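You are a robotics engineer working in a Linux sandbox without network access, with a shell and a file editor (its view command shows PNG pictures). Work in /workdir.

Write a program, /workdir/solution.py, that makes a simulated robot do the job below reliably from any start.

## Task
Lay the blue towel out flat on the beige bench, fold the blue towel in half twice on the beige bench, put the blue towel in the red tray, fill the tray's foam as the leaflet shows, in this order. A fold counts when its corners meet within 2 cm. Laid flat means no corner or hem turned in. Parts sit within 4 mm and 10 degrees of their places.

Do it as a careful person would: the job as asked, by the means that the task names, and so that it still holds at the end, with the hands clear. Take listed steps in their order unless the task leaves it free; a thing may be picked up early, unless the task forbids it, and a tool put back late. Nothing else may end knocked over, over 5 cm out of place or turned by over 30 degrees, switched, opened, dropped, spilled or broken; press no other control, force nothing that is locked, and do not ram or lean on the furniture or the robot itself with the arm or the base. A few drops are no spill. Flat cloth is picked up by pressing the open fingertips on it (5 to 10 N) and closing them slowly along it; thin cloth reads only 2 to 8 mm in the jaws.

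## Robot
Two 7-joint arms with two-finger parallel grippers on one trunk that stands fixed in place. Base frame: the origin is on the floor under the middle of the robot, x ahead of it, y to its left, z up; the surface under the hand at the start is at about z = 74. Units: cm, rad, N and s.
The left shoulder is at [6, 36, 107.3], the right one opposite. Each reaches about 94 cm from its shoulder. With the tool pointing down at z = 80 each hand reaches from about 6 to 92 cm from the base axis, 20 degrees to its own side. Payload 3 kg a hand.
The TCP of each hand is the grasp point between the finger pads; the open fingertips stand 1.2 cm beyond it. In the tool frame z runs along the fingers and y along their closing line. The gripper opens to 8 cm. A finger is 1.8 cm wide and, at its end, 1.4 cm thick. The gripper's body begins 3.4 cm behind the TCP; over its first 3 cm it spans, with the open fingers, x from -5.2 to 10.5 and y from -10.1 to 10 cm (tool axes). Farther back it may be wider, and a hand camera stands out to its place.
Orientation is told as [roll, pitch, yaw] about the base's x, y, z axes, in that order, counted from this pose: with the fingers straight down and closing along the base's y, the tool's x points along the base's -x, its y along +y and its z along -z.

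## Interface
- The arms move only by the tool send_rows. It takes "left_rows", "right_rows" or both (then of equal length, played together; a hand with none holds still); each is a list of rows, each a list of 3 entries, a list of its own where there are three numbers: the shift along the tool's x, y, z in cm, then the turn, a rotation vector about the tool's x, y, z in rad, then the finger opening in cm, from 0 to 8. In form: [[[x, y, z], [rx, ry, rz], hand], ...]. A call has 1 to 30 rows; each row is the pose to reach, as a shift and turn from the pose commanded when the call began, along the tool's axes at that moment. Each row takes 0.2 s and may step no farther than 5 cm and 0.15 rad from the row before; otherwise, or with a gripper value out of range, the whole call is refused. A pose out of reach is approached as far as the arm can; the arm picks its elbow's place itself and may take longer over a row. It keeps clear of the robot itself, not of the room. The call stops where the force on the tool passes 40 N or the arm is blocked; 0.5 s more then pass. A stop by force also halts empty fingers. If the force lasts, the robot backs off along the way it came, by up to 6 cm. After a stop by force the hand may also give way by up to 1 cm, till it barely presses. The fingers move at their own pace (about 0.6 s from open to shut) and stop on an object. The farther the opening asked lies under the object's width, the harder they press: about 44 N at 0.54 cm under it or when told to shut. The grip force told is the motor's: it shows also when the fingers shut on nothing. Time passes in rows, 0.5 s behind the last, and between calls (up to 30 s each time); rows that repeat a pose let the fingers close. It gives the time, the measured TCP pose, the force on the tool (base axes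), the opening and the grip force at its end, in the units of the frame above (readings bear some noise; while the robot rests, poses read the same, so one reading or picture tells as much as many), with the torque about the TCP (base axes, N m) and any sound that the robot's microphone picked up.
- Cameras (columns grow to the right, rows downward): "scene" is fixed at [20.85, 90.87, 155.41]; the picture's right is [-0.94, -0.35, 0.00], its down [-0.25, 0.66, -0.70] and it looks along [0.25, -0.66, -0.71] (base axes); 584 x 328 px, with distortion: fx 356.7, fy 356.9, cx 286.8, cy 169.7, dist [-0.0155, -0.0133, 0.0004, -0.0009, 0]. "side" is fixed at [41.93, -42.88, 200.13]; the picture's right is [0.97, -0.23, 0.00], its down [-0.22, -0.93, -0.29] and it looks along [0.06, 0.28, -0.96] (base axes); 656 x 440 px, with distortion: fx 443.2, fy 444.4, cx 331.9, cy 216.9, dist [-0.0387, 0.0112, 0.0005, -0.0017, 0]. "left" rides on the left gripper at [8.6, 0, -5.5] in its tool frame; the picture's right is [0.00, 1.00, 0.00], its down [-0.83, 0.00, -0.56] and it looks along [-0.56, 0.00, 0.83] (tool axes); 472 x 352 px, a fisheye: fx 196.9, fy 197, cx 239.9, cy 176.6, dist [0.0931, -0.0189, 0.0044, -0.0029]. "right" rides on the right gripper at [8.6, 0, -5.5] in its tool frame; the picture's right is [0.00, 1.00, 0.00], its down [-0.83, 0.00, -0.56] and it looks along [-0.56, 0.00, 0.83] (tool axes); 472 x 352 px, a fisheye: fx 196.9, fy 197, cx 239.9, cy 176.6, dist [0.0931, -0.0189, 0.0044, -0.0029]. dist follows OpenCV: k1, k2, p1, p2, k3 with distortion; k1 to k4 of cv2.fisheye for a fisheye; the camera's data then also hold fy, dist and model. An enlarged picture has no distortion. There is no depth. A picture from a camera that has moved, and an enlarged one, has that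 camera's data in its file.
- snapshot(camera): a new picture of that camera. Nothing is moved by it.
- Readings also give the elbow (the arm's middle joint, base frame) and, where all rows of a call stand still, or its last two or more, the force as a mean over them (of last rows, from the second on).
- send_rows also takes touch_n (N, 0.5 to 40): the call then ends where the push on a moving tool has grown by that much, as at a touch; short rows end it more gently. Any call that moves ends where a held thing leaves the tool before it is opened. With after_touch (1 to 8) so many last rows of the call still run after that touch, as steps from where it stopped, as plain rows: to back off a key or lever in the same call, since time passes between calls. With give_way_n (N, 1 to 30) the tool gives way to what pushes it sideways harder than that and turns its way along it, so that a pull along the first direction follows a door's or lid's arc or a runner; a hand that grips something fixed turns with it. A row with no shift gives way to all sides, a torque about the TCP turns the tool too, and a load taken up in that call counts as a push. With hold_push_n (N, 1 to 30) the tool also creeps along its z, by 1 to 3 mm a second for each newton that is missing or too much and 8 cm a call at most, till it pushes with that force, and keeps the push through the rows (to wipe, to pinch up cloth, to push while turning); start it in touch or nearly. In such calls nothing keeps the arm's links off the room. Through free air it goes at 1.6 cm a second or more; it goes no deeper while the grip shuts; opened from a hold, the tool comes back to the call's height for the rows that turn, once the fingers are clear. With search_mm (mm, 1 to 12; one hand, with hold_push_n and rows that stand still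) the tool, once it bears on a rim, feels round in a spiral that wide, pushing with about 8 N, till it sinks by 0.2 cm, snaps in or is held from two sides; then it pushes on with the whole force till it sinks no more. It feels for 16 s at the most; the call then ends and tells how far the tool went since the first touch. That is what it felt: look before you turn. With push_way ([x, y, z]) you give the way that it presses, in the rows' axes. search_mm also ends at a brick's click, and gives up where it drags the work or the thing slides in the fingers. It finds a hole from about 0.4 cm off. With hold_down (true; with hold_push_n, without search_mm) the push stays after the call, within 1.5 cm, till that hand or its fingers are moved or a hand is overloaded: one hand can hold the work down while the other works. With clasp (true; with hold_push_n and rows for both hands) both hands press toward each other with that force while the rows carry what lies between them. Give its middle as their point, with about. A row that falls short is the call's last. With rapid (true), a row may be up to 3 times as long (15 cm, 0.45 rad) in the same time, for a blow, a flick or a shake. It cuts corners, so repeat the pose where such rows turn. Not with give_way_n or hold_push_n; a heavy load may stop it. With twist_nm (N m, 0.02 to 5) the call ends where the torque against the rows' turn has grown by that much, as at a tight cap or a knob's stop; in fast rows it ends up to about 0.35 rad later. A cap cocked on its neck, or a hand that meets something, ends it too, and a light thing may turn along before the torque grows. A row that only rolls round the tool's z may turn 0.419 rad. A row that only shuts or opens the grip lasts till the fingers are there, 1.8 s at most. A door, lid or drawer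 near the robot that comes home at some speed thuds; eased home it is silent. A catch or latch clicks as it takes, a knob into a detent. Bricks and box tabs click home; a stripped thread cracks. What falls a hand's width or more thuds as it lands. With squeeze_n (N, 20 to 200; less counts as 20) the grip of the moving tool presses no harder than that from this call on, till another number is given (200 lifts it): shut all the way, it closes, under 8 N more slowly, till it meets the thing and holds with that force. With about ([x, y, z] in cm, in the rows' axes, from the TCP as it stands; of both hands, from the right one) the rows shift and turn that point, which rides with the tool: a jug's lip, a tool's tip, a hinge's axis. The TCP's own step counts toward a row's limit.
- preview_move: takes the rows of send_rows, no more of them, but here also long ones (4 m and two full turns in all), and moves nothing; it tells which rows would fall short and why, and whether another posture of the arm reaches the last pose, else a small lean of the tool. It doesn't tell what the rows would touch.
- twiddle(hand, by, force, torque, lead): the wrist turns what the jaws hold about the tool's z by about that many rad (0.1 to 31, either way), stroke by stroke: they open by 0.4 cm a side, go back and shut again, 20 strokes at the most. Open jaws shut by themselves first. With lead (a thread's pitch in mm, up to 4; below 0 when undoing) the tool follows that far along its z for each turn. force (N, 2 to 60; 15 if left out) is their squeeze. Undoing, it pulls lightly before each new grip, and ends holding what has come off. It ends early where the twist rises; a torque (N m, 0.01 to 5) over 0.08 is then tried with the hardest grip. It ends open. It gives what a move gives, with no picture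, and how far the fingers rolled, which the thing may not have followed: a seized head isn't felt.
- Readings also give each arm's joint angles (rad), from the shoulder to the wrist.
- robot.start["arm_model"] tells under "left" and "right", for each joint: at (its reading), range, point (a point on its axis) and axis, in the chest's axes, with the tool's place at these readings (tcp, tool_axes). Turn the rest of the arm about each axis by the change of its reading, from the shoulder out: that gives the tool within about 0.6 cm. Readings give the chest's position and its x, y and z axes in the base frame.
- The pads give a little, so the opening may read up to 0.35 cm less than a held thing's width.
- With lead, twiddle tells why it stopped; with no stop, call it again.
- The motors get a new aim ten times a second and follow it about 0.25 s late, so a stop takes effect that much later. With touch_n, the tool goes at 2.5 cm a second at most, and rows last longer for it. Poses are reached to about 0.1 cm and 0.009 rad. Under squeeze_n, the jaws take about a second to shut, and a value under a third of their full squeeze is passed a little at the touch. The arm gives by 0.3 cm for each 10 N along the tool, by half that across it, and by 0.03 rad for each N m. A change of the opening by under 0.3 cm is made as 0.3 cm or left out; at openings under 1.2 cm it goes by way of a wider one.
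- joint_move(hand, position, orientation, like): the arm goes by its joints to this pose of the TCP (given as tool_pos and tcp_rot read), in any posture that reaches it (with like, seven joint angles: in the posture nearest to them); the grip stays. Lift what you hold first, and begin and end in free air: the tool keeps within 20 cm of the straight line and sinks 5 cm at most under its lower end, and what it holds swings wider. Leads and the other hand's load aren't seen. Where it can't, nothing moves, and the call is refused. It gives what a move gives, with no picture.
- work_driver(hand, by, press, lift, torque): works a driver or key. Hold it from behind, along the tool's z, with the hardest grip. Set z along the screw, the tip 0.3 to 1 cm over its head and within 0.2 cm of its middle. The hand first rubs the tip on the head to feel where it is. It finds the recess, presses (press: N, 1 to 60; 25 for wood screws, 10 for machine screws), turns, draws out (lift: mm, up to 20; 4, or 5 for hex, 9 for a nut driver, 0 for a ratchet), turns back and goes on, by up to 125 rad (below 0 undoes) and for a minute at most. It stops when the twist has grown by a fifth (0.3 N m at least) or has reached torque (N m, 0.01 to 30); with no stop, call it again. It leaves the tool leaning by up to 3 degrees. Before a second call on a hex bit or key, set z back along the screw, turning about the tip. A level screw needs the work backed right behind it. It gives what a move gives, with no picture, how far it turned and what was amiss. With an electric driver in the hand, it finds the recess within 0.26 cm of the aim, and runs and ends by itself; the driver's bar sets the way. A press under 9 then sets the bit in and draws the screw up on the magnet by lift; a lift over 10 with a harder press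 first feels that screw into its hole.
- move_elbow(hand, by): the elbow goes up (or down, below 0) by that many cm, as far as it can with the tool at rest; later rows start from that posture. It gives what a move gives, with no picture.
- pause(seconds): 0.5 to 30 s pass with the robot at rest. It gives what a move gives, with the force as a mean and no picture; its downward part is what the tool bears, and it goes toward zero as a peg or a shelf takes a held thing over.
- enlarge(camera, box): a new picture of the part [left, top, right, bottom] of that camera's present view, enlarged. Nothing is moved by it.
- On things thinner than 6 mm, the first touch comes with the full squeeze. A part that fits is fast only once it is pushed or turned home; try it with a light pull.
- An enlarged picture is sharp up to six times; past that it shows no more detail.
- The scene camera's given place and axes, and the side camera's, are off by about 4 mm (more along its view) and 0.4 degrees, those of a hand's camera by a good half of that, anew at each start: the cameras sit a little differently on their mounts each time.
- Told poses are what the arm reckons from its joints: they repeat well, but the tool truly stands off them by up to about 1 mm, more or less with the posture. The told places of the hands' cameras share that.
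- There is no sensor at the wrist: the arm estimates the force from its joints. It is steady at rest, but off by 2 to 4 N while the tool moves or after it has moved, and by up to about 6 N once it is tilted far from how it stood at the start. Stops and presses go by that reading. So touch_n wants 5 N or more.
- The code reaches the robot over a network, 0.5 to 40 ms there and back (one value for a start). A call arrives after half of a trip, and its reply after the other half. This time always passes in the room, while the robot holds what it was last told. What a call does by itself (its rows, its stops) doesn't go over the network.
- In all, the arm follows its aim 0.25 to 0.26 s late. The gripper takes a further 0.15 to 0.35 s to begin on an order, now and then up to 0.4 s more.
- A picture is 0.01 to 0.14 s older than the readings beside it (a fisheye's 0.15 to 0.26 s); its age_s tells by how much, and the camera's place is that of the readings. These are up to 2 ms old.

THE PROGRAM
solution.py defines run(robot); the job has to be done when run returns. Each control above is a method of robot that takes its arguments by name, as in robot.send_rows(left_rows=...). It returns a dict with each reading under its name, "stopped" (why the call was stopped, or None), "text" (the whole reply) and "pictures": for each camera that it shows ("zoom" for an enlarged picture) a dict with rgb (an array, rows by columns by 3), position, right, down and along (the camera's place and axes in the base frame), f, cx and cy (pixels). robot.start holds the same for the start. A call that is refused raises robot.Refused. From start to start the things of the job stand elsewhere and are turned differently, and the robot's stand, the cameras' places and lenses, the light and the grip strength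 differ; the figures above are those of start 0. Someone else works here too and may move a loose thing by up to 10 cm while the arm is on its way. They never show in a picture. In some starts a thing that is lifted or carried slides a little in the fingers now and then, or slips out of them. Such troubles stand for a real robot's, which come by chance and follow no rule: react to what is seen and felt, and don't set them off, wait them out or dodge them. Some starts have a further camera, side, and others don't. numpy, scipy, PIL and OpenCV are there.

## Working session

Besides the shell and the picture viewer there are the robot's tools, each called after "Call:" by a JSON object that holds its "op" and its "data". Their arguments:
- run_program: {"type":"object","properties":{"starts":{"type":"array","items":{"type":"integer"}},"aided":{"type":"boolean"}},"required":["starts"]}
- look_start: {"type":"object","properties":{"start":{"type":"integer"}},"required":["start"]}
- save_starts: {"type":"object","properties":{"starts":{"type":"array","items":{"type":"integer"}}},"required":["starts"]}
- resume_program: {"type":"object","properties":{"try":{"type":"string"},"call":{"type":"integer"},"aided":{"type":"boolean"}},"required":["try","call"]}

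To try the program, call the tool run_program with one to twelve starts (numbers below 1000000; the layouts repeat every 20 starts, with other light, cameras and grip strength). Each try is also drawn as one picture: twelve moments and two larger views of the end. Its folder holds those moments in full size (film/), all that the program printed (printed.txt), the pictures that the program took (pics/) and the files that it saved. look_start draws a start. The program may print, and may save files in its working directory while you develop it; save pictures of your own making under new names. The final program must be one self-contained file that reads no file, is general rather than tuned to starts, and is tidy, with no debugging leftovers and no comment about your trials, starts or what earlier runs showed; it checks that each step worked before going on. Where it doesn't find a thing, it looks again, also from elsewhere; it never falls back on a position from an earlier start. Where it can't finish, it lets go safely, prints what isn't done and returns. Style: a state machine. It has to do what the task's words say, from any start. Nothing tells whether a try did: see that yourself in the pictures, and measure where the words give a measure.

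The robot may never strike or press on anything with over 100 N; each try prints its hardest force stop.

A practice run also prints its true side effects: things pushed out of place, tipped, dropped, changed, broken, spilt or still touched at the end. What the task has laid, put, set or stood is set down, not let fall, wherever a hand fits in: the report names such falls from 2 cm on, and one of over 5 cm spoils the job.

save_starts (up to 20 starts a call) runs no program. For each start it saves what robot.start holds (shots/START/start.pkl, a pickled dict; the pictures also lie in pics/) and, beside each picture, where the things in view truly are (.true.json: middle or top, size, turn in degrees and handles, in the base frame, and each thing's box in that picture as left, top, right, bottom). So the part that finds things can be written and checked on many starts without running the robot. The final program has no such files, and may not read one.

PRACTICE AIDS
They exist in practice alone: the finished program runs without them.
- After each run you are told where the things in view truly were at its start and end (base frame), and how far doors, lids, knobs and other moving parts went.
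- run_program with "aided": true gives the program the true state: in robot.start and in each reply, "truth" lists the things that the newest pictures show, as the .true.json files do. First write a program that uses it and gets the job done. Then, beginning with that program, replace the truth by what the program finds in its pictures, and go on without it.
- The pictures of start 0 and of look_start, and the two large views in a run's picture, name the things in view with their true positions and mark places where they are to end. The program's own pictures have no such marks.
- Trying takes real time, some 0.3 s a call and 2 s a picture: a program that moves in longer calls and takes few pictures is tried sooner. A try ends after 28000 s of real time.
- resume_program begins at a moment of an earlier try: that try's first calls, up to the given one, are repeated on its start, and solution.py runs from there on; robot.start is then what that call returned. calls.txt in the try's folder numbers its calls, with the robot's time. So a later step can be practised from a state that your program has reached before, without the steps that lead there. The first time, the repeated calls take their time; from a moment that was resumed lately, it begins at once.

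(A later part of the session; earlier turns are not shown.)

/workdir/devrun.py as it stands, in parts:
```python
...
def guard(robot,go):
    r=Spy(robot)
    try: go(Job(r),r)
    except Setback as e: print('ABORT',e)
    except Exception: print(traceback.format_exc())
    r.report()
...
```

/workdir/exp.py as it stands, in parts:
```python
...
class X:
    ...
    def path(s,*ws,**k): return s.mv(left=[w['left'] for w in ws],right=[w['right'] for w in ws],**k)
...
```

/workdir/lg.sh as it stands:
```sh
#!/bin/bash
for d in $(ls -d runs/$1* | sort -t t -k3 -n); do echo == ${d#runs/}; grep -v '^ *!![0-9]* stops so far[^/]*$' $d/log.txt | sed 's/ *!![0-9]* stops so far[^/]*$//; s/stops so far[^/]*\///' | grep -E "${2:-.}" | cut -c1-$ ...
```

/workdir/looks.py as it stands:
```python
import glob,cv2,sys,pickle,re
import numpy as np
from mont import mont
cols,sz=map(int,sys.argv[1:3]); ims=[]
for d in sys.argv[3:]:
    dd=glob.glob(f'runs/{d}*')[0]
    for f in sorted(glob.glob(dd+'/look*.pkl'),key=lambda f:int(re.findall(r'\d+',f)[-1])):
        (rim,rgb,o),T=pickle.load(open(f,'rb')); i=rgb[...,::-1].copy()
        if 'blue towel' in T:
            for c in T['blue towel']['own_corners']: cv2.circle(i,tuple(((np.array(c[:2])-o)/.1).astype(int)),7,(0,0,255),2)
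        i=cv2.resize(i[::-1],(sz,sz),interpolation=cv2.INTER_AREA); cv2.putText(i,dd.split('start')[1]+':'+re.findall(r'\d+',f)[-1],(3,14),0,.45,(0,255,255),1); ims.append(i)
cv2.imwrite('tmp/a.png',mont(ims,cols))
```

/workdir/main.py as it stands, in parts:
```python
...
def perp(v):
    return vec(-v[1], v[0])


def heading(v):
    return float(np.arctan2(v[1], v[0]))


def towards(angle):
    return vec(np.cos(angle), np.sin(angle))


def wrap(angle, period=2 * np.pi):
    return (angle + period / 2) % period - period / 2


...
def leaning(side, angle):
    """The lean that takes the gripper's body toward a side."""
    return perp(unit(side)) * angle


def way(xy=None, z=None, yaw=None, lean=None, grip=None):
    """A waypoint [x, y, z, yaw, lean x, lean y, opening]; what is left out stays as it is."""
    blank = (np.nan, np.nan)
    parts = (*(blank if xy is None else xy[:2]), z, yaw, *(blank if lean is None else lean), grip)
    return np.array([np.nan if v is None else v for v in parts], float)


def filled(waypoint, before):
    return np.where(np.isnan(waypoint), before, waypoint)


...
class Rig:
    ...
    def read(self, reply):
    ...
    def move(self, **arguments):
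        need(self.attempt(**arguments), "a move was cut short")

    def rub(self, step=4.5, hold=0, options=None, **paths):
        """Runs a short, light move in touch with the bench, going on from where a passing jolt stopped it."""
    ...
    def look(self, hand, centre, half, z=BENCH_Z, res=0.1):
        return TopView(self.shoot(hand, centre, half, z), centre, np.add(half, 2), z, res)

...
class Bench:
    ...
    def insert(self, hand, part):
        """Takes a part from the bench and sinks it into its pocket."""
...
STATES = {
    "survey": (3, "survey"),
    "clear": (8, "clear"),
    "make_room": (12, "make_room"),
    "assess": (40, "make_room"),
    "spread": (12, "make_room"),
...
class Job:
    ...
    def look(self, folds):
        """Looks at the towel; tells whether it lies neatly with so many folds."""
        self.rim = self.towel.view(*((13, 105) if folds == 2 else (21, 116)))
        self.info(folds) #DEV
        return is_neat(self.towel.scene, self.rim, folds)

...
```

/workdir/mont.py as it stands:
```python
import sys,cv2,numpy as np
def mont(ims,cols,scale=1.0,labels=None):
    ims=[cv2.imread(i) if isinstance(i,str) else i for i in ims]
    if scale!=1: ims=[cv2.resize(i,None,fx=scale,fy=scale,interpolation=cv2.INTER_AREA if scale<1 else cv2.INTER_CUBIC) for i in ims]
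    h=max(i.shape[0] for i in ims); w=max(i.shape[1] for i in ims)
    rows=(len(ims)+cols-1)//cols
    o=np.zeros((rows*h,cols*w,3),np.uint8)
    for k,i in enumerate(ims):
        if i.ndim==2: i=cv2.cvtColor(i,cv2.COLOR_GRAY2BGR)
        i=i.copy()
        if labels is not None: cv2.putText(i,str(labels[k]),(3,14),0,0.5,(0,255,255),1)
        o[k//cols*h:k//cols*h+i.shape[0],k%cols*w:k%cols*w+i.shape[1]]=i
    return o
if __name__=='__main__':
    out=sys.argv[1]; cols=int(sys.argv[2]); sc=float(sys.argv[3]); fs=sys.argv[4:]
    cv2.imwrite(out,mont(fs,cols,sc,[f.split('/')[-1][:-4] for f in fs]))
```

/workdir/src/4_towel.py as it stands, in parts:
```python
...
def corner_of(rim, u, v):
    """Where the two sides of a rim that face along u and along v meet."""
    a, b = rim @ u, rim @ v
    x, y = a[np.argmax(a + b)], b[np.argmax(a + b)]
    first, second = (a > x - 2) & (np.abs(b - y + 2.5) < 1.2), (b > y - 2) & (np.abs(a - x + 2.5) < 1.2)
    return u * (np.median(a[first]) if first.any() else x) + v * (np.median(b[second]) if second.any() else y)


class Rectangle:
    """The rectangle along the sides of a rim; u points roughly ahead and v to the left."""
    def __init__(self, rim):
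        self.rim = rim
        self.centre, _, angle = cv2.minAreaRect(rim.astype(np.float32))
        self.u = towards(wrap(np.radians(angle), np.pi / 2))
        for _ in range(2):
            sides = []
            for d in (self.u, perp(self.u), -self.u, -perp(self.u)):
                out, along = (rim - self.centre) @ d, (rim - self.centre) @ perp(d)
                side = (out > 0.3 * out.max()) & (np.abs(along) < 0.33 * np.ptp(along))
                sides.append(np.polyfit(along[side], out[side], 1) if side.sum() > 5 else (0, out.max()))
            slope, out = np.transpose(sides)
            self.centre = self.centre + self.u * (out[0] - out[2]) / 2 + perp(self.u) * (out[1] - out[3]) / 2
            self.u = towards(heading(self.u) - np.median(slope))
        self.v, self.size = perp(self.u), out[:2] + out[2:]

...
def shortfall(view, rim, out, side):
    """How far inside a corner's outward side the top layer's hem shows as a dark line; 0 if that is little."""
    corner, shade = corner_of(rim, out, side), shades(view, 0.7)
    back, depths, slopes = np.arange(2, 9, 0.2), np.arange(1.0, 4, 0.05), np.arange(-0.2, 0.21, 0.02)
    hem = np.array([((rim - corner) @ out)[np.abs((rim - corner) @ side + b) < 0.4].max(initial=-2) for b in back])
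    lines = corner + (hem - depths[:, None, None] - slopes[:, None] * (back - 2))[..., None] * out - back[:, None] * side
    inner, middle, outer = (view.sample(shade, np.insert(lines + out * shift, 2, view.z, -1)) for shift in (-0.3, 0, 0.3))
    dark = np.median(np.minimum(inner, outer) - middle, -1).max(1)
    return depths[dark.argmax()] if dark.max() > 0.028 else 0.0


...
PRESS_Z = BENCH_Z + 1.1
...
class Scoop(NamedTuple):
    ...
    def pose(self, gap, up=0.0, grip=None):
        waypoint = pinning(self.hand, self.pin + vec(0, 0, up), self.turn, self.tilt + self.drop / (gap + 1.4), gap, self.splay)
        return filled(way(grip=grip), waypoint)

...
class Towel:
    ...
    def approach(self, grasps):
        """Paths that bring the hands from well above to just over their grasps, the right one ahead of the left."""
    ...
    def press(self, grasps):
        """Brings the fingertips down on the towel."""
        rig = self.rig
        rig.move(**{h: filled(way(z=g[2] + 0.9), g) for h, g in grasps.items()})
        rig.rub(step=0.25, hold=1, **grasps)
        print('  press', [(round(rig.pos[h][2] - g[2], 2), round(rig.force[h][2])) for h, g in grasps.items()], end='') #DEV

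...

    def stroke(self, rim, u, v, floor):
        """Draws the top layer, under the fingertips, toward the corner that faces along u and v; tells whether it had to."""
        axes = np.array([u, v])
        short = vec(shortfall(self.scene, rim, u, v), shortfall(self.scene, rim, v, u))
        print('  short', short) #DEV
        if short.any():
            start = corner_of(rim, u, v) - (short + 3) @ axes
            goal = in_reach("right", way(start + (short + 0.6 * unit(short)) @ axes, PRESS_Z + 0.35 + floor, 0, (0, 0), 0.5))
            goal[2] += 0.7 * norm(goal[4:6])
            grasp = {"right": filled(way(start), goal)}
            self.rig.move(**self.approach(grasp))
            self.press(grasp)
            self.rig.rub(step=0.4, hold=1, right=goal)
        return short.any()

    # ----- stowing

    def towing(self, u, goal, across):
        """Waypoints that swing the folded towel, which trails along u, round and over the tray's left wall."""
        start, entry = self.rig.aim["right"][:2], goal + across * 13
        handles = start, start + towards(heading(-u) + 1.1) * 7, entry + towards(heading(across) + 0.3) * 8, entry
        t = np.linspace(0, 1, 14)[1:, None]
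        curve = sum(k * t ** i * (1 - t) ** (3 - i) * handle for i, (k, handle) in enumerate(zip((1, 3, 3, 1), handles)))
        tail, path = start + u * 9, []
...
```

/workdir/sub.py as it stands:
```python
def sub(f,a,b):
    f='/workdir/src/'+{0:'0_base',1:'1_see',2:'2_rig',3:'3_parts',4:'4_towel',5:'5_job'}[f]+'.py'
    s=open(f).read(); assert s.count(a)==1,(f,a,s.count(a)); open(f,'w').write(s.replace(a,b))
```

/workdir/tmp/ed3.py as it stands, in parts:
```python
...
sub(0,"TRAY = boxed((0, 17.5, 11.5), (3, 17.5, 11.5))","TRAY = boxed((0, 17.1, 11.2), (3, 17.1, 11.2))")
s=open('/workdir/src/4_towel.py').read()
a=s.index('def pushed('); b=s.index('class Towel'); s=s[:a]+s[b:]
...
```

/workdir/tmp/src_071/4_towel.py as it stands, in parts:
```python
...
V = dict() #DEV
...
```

Call:
{"op": "resume_program", "data": {"try": "090_start270", "call": 175, "aided": true}}

```text
start 270: the program ran to its end; ended at 328 s after 10 calls; force stops 0; side effects: none; picture: runs/092_start270/film.png
truly, at the start (base frame, cm): blue towel middle [62.6, -7.1, 75.8], its own corners [[65.7, -6.0, 74.1], [69.7, -16.0, 75.9], [61.3, -21.1, 74.1], [57.3, 2.1, 74.1]], 33% lying open; beige bench top [59.7, -2.0, 74.0], turned -90.0 degrees; red tray top [63.0, -34.0, 74.4], turned -90.0 degrees; grease tin middle [61.6, 17.4, 75.8], turned 83.0 degrees; oil bottle middle [43.5, 39.9, 78.3], turned -13.0 degrees; threadlock bottle middle [55.3, 16.6, 77.5], turned 59.0 degrees; bit case middle [47.2, 30.5, 76.1], turned -4.0 degrees; earplug case middle [59.7, 24.6, 76.0], turned 114.0 degrees; air coupling middle [37.8, 43.7, 76.1], turned -85.0 degrees; leaflet middle [75.8, 32.1, 88.3], turned -90.0 degrees; red tray middle [56.5, -34.0, 75.5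], turned -90.0 degrees
truly, at the end (base frame, cm): blue towel middle [62.5, -37.5, 74.9], its own corners [[70.0, -29.6, 75.4], [69.9, -30.0, 74.5], [69.7, -29.5, 74.6], [69.9, -28.3, 75.8]], 26% lying open; beige bench top [59.7, -2.0, 74.0], turned -90.0 degrees; red tray top [63.4, -37.9, 74.4], turned -91.0 degrees; grease tin middle [41.2, 23.1, 75.8], turned 93.0 degrees; oil bottle middle [43.5, 39.9, 78.3], turned -13.0 degrees; threadlock bottle middle [57.1, 35.1, 77.5], turned 82.0 degrees; bit case middle [47.2, 30.5, 76.1], turned -4.0 degrees; earplug case middle [59.7, 24.6, 76.0], turned 114.0 degrees; air coupling middle [37.8, 43.7, 76.1], turned -85.0 degrees; red tray middle [56.9, -37.8, 75.5], turned -91.0 degrees; leaflet middle [75.8, 32.1, 88.3], turned -90.0 degrees
```

```bash
cd /workdir; ./lg.sh 091; ./lg.sh 092; python looks.py 3 500 091 092
```

```text
== 091_start270
[start] #0 t0/2 (34.1 -9.2 2.4) (34.0 -7.5 0.5) (33.8 -7.2 0.6) (34.2 -7.5 2.0) 0.26 top 3.3 MEET 2.0
corner [34.52 -6.77]
variant 0 ('pin', 0)
  press [(0.27, 6)]F [-1.4  -1.38  5.98] [ 68.35 -31.67  76.05]
[look2] #7 t328/46 (33.6 -7.3 1.7) (34.0 -7.5 0.5) (33.8 -7.1 0.6) (34.0 -7.0 1.9) 0.25 top 2.8 MEET 0.5
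   neat True [17.   16.93] area 289 fill 1.004 gap 0.6 groove 0.0 0.0 c [ 26.21 -27.92] 0.05
0.0
[end] #7 t328/46 (33.6 -7.3 1.7) (34.0 -7.5 0.5) (33.8 -7.1 0.6) (34.0 -7.0 1.9) 0.25 top 2.8 MEET 0.5
   in tray [[12.6, 8.2, 1.7], [12.9, 8.0, 0.5], [12.8, 8.4, 0.6], [13.0, 8.5, 1.9]]
END tray [ 0.4 -3.8] -1.0 oil 84.96/-0.50/0 gre 53.75/-0.50/0 bit 67.68/-0.50/87 thr 74.39/-0.50/0 air 89.61/-0.50/0 ear 55.16/-0.50/25
== 092_start270
[start] #0 t0/2 (34.1 -9.2 2.4) (34.0 -7.5 0.5) (33.8 -7.2 0.6) (34.2 -7.5 2.0) 0.26 top 3.3 MEET 2.0
corner [34.52 -6.77]
variant 1 ('light', 0.02)
  press [(0.27, 6)]F [ 0.9 -0.9  1.5] [ 67.56 -34.1   76.17]
F [-1.7 -2.7  2.1] [ 67.52 -32.22  76.18]
[look2] #8 t328/47 (34.0 -7.1 1.4) (34.0 -7.5 0.5) (33.8 -7.0 0.6) (34.0 -5.8 1.8) 0.26 top 3.2 MEET 1.7
   neat True [17.01 17.28] area 296 fill 1.007 gap 0.8 groove 1.6 0.0 c [ 26.03 -26.89] 0.06
1.3000000000000003
[end] #8 t328/47 (34.0 -7.1 1.4) (34.0 -7.5 0.5) (33.8 -7.0 0.6) (34.0 -5.8 1.8) 0.26 top 3.2 MEET 1.7
   in tray [[13.0, 8.4, 1.4], [12.9, 8.0, 0.5], [12.7, 8.5, 0.6], [12.8, 9.7, 1.8]]
END tray [ 0.4 -3.8] -1.0 oil 84.96/-0.50/0 gre 53.75/-0.50/0 bit 67.68/-0.50/87 thr 74.39/-0.50/0 air 89.61/-0.50/0 ear 55.16/-0.50/25
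```

```bash
cd /workdir; cat > tmp/e.py <<'E'
import sys; sys.path.insert(0,'/workdir')
from sub import sub
s=open('/workdir/src/4_towel.py').read()
a=s.index('    def stroke(self, rim'); b=s.index('    # ----- stowing')
s=s[:a]+'''    def stroke(self, corner, out, side, short, floor):
        """One finger pins the lower hems by a corner while the other, closing, draws the top layer out to them."""
        pin, yaw = corner - out * min(1.0, short - 0.3) - side * 2.2, 0.75 + wrap(heading(perp(out)) - 0.75, np.pi)
        gaps = np.linspace(2.8 + short, 2.5, 2 + int(short / 0.7))
        poses = [way(pin - out * gap / 2, PRESS_Z + 0.3 + floor, yaw, leaning(out, 0.2 / (gap + 1.4)), gap) for gap in gaps]
        self.rig.move(**self.approach({"right": poses[0]}))
        self.press({"right": poses[0]})
        self.rig.rub(hold=1, right=[filled(way(grip=grip), pose) for wider, pose in zip(gaps, poses[1:]) for grip in (wider, pose[6])])

'''+s[b:]
open('/workdir/src/4_towel.py','w').write(s)
sub(4,'''    return depths[dark.argmax()] if dark.max() > 0.028 else 0.0''','''    return depths[dark.argmax()] if dark.max() > 0.028 and dark.argmax() > 1 else 0.0''')
sub(5,'''        for _ in range(2):
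            u = towards(turn + wrap(heading(Rectangle(self.rim).u) - turn, np.pi / 2))
            if not self.towel.stroke(self.rim, u, -perp(u), floor):
                break
            self.look(2)
''','''        for _ in range(2):
            u = towards(turn + wrap(heading(Rectangle(self.rim).u) - turn, np.pi / 2))
            options = [(*axes, shortfall(self.towel.scene, self.rim, *axes)) for axes in ((u, -perp(u)), (-perp(u), u))]
            out, side, short = max(options, key=lambda option: option[2])
            print('  short', [o[2] for o in options]) #DEV
            if not short:
                break
            self.towel.stroke(corner_of(self.rim, out, side), out, side, short, floor)
            self.look(2)
''')
E
python tmp/e.py; python build.py; cat > tmp/batch.py <<'E'
import sys; sys.path.insert(0,'/workdir')
from devrun import *
def go(j,r):
    main.V.update(pics=0)
    main.STATES.update(fold_twice=(3,'make_room'),stow=(2,'make_room'),spread=(5,'make_room'),fold_once=(3,'make_room'),clear=(4,'clear'),dock=(5,'dock'),shake_out=(3,'make_room'),draw_out=(6,'make_room'))
    j.dock=lambda: None; j.tidy=lambda: None
    j.run()
def run(robot): guard(robot,go)
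E
cp tmp/batch.py solution.py; for r in 075 085; do for d in runs/$r*; do grep -E '^\[(look|end)' $d/log.txt | sed -E 's/^\[([a-z0-9]*)\] #[0-9]* t([0-9\/]*).*/\1 \2/' | tr '\n' ' '; echo $d; done; done
```

```text
end 163/264 runs/075_start261
look0 112/185 look0 153/362 look0 168/399 look1 206/553 look2 266/829 look2 287/861 look2 346/1193 end 346/1193 runs/075_start262
look0 106/171 look0 144/304 look0 185/499 look0 200/536 look1 245/722 look2 295/988 look2 317/1027 end 325/1040 runs/075_start264
look0 138/227 look0 179/417 look0 194/458 look1 244/658 look2 294/915 look2 316/952 look2 372/1281 end 372/1281 runs/075_start267
look0 67/108 look0 102/260 look0 144/431 look0 159/476 look0 196/558 look1 244/749 end 248/754 runs/075_start269
look0 83/131 look0 121/295 look0 136/330 look1 181/522 look2 232/790 look2 253/824 look2 309/1142 end 309/1142 runs/075_start270
look0 68/124 look0 109/296 look0 152/547 look0 168/598 look0 211/782 look0 226/826 look1 270/1029 look2 321/1277 look2 343/1316 look2 412/1747 end 778/2440 runs/085_start280
look0 96/165 look0 124/299 look0 179/565 look0 216/752 look0 248/829 look0 289/974 look0 330/1198 look0 362/1276 end 388/1323 runs/085_start283
look0 81/141 look0 122/341 look0 137/382 look1 188/615 look2 232/859 look2 255/900 look2 337/1447 end 575/1936 runs/085_start292
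look0 48/89 look0 86/261 look0 117/347 look0 153/473 look0 198/712 look0 247/974 look0 280/1121 look0 322/1340 look0 338/1390 end 366/1439 runs/085_start293
look0 91/173 look0 129/347 look0 143/388 look1 192/604 look2 241/865 look2 263/904 look2 333/1374 end 632/1975 runs/085_start294
look0 96/170 look0 133/362 look0 148/401 look1 188/589 look2 235/874 look0 250/898 look0 282/981 look0 316/1092 look0 355/1283 look0 406/1558 look0 442/1695 look0 486/1903 look0 504/1967 look0 544/2126 end 570/2173 runs/085_start296
```

Call:
{"op": "run_program", "data": {"starts": [304,311,308,315,303,317], "aided": true}}

```text
start 304: the program ran to its end; ended at 330 s after 159 calls; force stops 0; side effects: none; picture: runs/093_start304/film.png
truly, at the start (base frame, cm): blue towel middle [71.4, 5.6, 76.0], its own corners [[73.8, 6.3, 74.1], [79.7, -1.6, 75.3], [75.1, -6.2, 75.9], [62.4, 13.8, 77.1]], 29% lying open; beige bench top [69.8, 3.0, 74.0], turned -90.0 degrees; red tray top [73.0, -29.0, 74.4], turned -90.0 degrees; grease tin middle [65.1, 15.6, 75.8], turned -90.0 degrees; oil bottle middle [50.9, 31.8, 78.3], turned -137.0 degrees; threadlock bottle middle [57.0, 46.1, 77.5], turned 121.0 degrees; bit case middle [68.8, 24.3, 76.1], turned -10.0 degrees; earplug case middle [69.6, 30.0, 76.0], turned -17.0 degrees; air coupling middle [62.7, 37.2, 76.1], turned 115.0 degrees; red tray middle [66.5, -29.0, 75.5], turned -90.0 degrees; leaflet middle [86.0, 40.6, 88.3], turned -89.0 degrees
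truly, at the end (base frame, cm): blue towel middle [72.8, -33.7, 75.3], its own corners [[83.1, -29.9, 75.0], [77.5, -25.4, 74.5], [80.9, -27.1, 74.5], [82.2, -27.6, 74.9]], 24% lying open; beige bench top [69.8, 3.0, 74.0], turned -90.0 degrees; red tray top [73.5, -36.1, 74.4], turned -91.0 degrees; grease tin middle [65.0, 53.8, 75.8], turned -172.0 degrees; oil bottle middle [50.9, 31.8, 78.3], turned -137.0 degrees; threadlock bottle middle [57.0, 46.1, 77.5], turned 121.0 degrees; bit case middle [69.9, 44.9, 76.1], turned 179.0 degrees; earplug case middle [69.6, 30.0, 76.0], turned -17.0 degrees; air coupling middle [62.7, 37.2, 76.1], turned 115.0 degrees; red tray middle [67.0, -36.0, 75.5], turned -91.0 degrees; leaflet middle [86.0, 40.6, 88.3], turned -89.0 degrees

start 311: the program ran to its end; ended at 620 s after 360 calls; force stops 51, the hardest at 44 N; side effects: none; picture: runs/093_start311/film.png
truly, at the start (base frame, cm): blue towel middle [54.0, -8.9, 76.1], its own corners [[58.1, -9.2, 74.1], [62.0, -15.4, 75.5], [52.7, -20.8, 74.1], [46.8, 2.0, 74.1]], 31% lying open; beige bench top [54.7, -7.0, 74.0], turned -90.0 degrees; red tray top [58.0, -39.0, 74.4], turned -90.0 degrees; grease tin middle [57.8, 27.8, 75.8], turned -38.0 degrees; oil bottle middle [34.1, 21.8, 78.3], turned 126.0 degrees; threadlock bottle middle [33.4, 8.6, 77.5], turned -24.0 degrees; bit case middle [34.2, 37.1, 76.1], turned -61.0 degrees; earplug case middle [43.2, 28.3, 76.0], turned -23.0 degrees; air coupling middle [44.8, 21.2, 76.1], turned 3.0 degrees; leaflet middle [71.4, 31.5, 88.3], turned -90.0 degrees; red tray middle [51.5, -39.0, 75.5], turned -90.0 degrees
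truly, at the end (base frame, cm): blue towel middle [32.8, -18.5, 69.0], its own corners [[50.3, -13.3, 74.3], [28.4, 2.6, 66.5], [29.3, -24.5, 49.2], [36.4, -27.3, 74.1]], 42% lying open; beige bench top [54.7, -7.0, 74.0], turned -90.0 degrees; red tray top [58.2, -46.0, 74.4], turned -91.0 degrees; grease tin middle [57.8, 27.8, 75.8], turned -38.0 degrees; oil bottle middle [34.1, 21.8, 78.3], turned 126.0 degrees; threadlock bottle middle [55.2, 17.9, 77.5], turned 0.0 degrees; bit case middle [34.2, 37.1, 76.1], turned -61.0 degrees; earplug case middle [43.2, 28.3, 76.0], turned -23.0 degrees; air coupling middle [44.8, 21.2, 76.1], turned 3.0 degrees; leaflet middle [71.4, 31.5, 88.3], turned -90.0 degrees; red tray middle [51.7, -45.9, 75.5], turned -91.0 degrees

start 308: the program ran to its end; ended at 704 s after 376 calls; force stops 30, the hardest at 46 N; side effects: none; picture: runs/093_start308/film.png
truly, at the start (base frame, cm): blue towel middle [43.5, 6.3, 76.0], its own corners [[47.1, 6.8, 74.1], [49.3, -2.7, 75.6], [46.4, -5.5, 75.5], [37.9, 15.0, 74.1]], 28% lying open; beige bench top [49.8, 8.0, 74.0], turned -90.0 degrees; red tray top [53.0, -24.0, 74.4], turned -90.0 degrees; grease tin middle [42.5, 43.2, 75.8], turned -168.0 degrees; oil bottle middle [43.5, 56.2, 78.3], turned -16.0 degrees; threadlock bottle middle [67.5, 16.1, 77.5], turned 57.0 degrees; bit case middle [31.1, 48.2, 76.1], turned -6.0 degrees; earplug case middle [50.9, 28.1, 76.0], turned 152.0 degrees; air coupling middle [45.6, 33.9, 76.1], turned 69.0 degrees; leaflet middle [64.6, 47.0, 88.3], turned -91.0 degrees; red tray middle [46.5, -24.0, 75.5], turned -90.0 degrees
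truly, at the end (base frame, cm): blue towel middle [35.8, -5.1, 74.9], its own corners [[45.0, -13.3, 74.1], [50.1, -6.3, 74.1], [31.2, 14.1, 74.1], [41.4, -3.0, 74.7]], 37% lying open; beige bench top [49.8, 8.0, 74.0], turned -90.0 degrees; red tray top [53.3, -31.1, 74.4], turned -91.0 degrees; grease tin middle [42.5, 43.2, 75.8], turned -168.0 degrees; oil bottle middle [43.5, 56.2, 78.3], turned -16.0 degrees; threadlock bottle middle [31.7, 63.1, 77.5], turned -21.0 degrees; bit case middle [31.1, 48.2, 76.1], turned -6.0 degrees; earplug case middle [49.9, 40.0, 76.0], turned -180.0 degrees; air coupling middle [45.6, 33.9, 76.1], turned 69.0 degrees; leaflet middle [64.6, 47.0, 88.3], turned -91.0 degrees

start 315: the program ran to its end; ended at 615 s after 316 calls; force stops 1, the hardest at 40 N; side effects: none; picture: runs/093_start315/film.png
truly, at the start (base frame, cm): blue towel middle [54.9, 10.3, 75.9], its own corners [[59.3, 9.2, 74.1], [63.2, 4.1, 75.4], [54.4, -2.1, 74.1], [46.9, 20.6, 74.1]], 32% lying open; beige bench top [59.7, 13.0, 74.0], turned -90.0 degrees; red tray top [63.0, -19.0, 74.4], turned -90.0 degrees; grease tin middle [53.4, 60.8, 75.8], turned -99.0 degrees; oil bottle middle [50.8, 53.4, 78.3], turned 99.0 degrees; threadlock bottle middle [39.9, 39.5, 77.5], turned 91.0 degrees; bit case middle [47.2, 32.0, 76.1], turned 30.0 degrees; earplug case middle [47.8, 39.2, 76.0], turned -80.0 degrees; air coupling middle [51.2, 46.2, 76.1], turned 64.0 degrees; leaflet middle [72.8, 46.3, 88.3], turned -89.0 degrees; red tray middle [56.5, -19.0, 75.5], turned -90.0 degrees
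truly, at the end (base frame, cm): blue towel middle [50.0, 2.2, 75.8], its own corners [[46.6, -9.3, 74.3], [47.5, 8.8, 74.1], [44.6, -2.6, 77.5], [54.1, 3.4, 74.1]], 26% lying open; beige bench top [59.7, 13.0, 74.0], turned -90.0 degrees; red tray top [63.4, -26.1, 74.4], turned -91.0 degrees; grease tin middle [53.4, 60.8, 75.8], turned -99.0 degrees; oil bottle middle [50.8, 53.4, 78.3], turned 99.0 degrees; threadlock bottle middle [39.9, 39.5, 77.5], turned 91.0 degrees; bit case middle [38.9, 59.4, 76.1], turned -180.0 degrees; earplug case middle [47.8, 39.2, 76.0], turned -80.0 degrees; air coupling middle [51.2, 46.2, 76.1], turned 64.0 degrees; leaflet middle [72.8, 46.3, 88.3], turned -89.0 degrees

start 303: the program ran to its end; ended at 499 s after 240 calls; force stops 0; side effects: none; picture: runs/093_start303/film.png
truly, at the start (base frame, cm): blue towel middle [66.9, 10.0, 76.1], its own corners [[69.7, 12.5, 74.2], [77.3, 6.2, 75.2], [70.2, -2.3, 74.7], [57.8, 18.9, 74.1]], 28% lying open; beige bench top [69.8, 8.0, 74.0], turned -90.0 degrees; red tray top [73.0, -24.0, 74.4], turned -90.0 degrees; grease tin middle [59.9, 51.3, 75.8], turned -85.0 degrees; oil bottle middle [62.5, 29.2, 78.3], turned -119.0 degrees; threadlock bottle middle [59.5, 35.4, 77.5], turned -109.0 degrees; bit case middle [72.3, 26.9, 76.1], turned 150.0 degrees; earplug case middle [46.9, 34.3, 76.0], turned 5.0 degrees; air coupling middle [72.4, 51.7, 76.1], turned 49.0 degrees; red tray middle [66.5, -24.0, 75.5], turned -90.0 degrees; leaflet middle [84.9, 43.8, 88.3], turned -90.0 degrees
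truly, at the end (base frame, cm): blue towel middle [61.3, -4.1, 75.3], its own corners [[64.1, -15.6, 74.1], [55.2, -9.8, 78.1], [67.9, 6.3, 74.1], [69.1, 7.1, 74.1]], 26% lying open; beige bench top [69.8, 8.0, 74.0], turned -90.0 degrees; red tray top [73.4, -31.2, 74.4], turned -91.0 degrees; grease tin middle [59.9, 51.3, 75.8], turned -85.0 degrees; oil bottle middle [49.8, 59.5, 78.3], turned 37.0 degrees; threadlock bottle middle [59.5, 35.4, 77.5], turned -109.0 degrees; bit case middle [69.4, 32.7, 76.1], turned 0.0 degrees; earplug case middle [46.9, 34.3, 76.0], turned 5.0 degrees; air coupling middle [72.4, 51.7, 76.1], turned 49.0 degrees; leaflet middle [84.9, 43.8, 88.3], turned -90.0 degrees; red tray middle [66.9, -31.1, 75.5], turned -91.0 degrees

start 317: the program ran to its end; ended at 306 s after 160 calls; force stops 1, the hardest at 40 N; side effects: none; picture: runs/093_start317/film.png
truly, at the start (base frame, cm): blue towel middle [55.0, 3.4, 76.0], its own corners [[57.7, 6.4, 74.1], [66.2, 2.1, 75.9], [62.4, -7.3, 74.1], [41.3, 8.3, 74.1]], 34% lying open; beige bench top [49.8, 8.0, 74.0], turned -90.0 degrees; red tray top [53.0, -24.0, 74.4], turned -90.0 degrees; grease tin middle [48.9, 43.4, 75.8], turned 54.0 degrees; oil bottle middle [34.1, 40.8, 78.3], turned 172.0 degrees; threadlock bottle middle [39.1, 27.9, 77.5], turned -106.0 degrees; bit case middle [36.5, 50.0, 76.1], turned 0.0 degrees; earplug case middle [34.4, 31.3, 76.0], turned 15.0 degrees; air coupling middle [33.4, 14.4, 76.1], turned -70.0 degrees; leaflet middle [64.4, 44.8, 88.3], turned -84.0 degrees; red tray middle [46.5, -24.0, 75.5], turned -90.0 degrees
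truly, at the end (base frame, cm): blue towel middle [53.2, -30.3, 75.1], its own corners [[61.0, -21.7, 74.5], [60.9, -23.5, 74.7], [61.4, -26.1, 74.8], [58.3, -20.4, 74.8]], 26% lying open; beige bench top [49.8, 8.0, 74.0], turned -90.0 degrees; red tray top [53.1, -30.9, 74.4], turned -91.0 degrees; grease tin middle [48.9, 43.4, 75.8], turned 54.0 degrees; oil bottle middle [34.1, 40.8, 78.3], turned 172.0 degrees; threadlock bottle middle [45.2, 32.9, 77.5], turned -89.0 degrees; bit case middle [36.5, 50.0, 76.1], turned 0.0 degrees; earplug case middle [34.4, 31.3, 76.0], turned 15.0 degrees; air coupling middle [46.2, 52.8, 76.1], turned 6.0 degrees; red tray middle [46.6, -30.8, 75.5], turned -91.0 degrees; leaflet middle [64.4, 44.8, 88.3], turned -84.0 degrees
```

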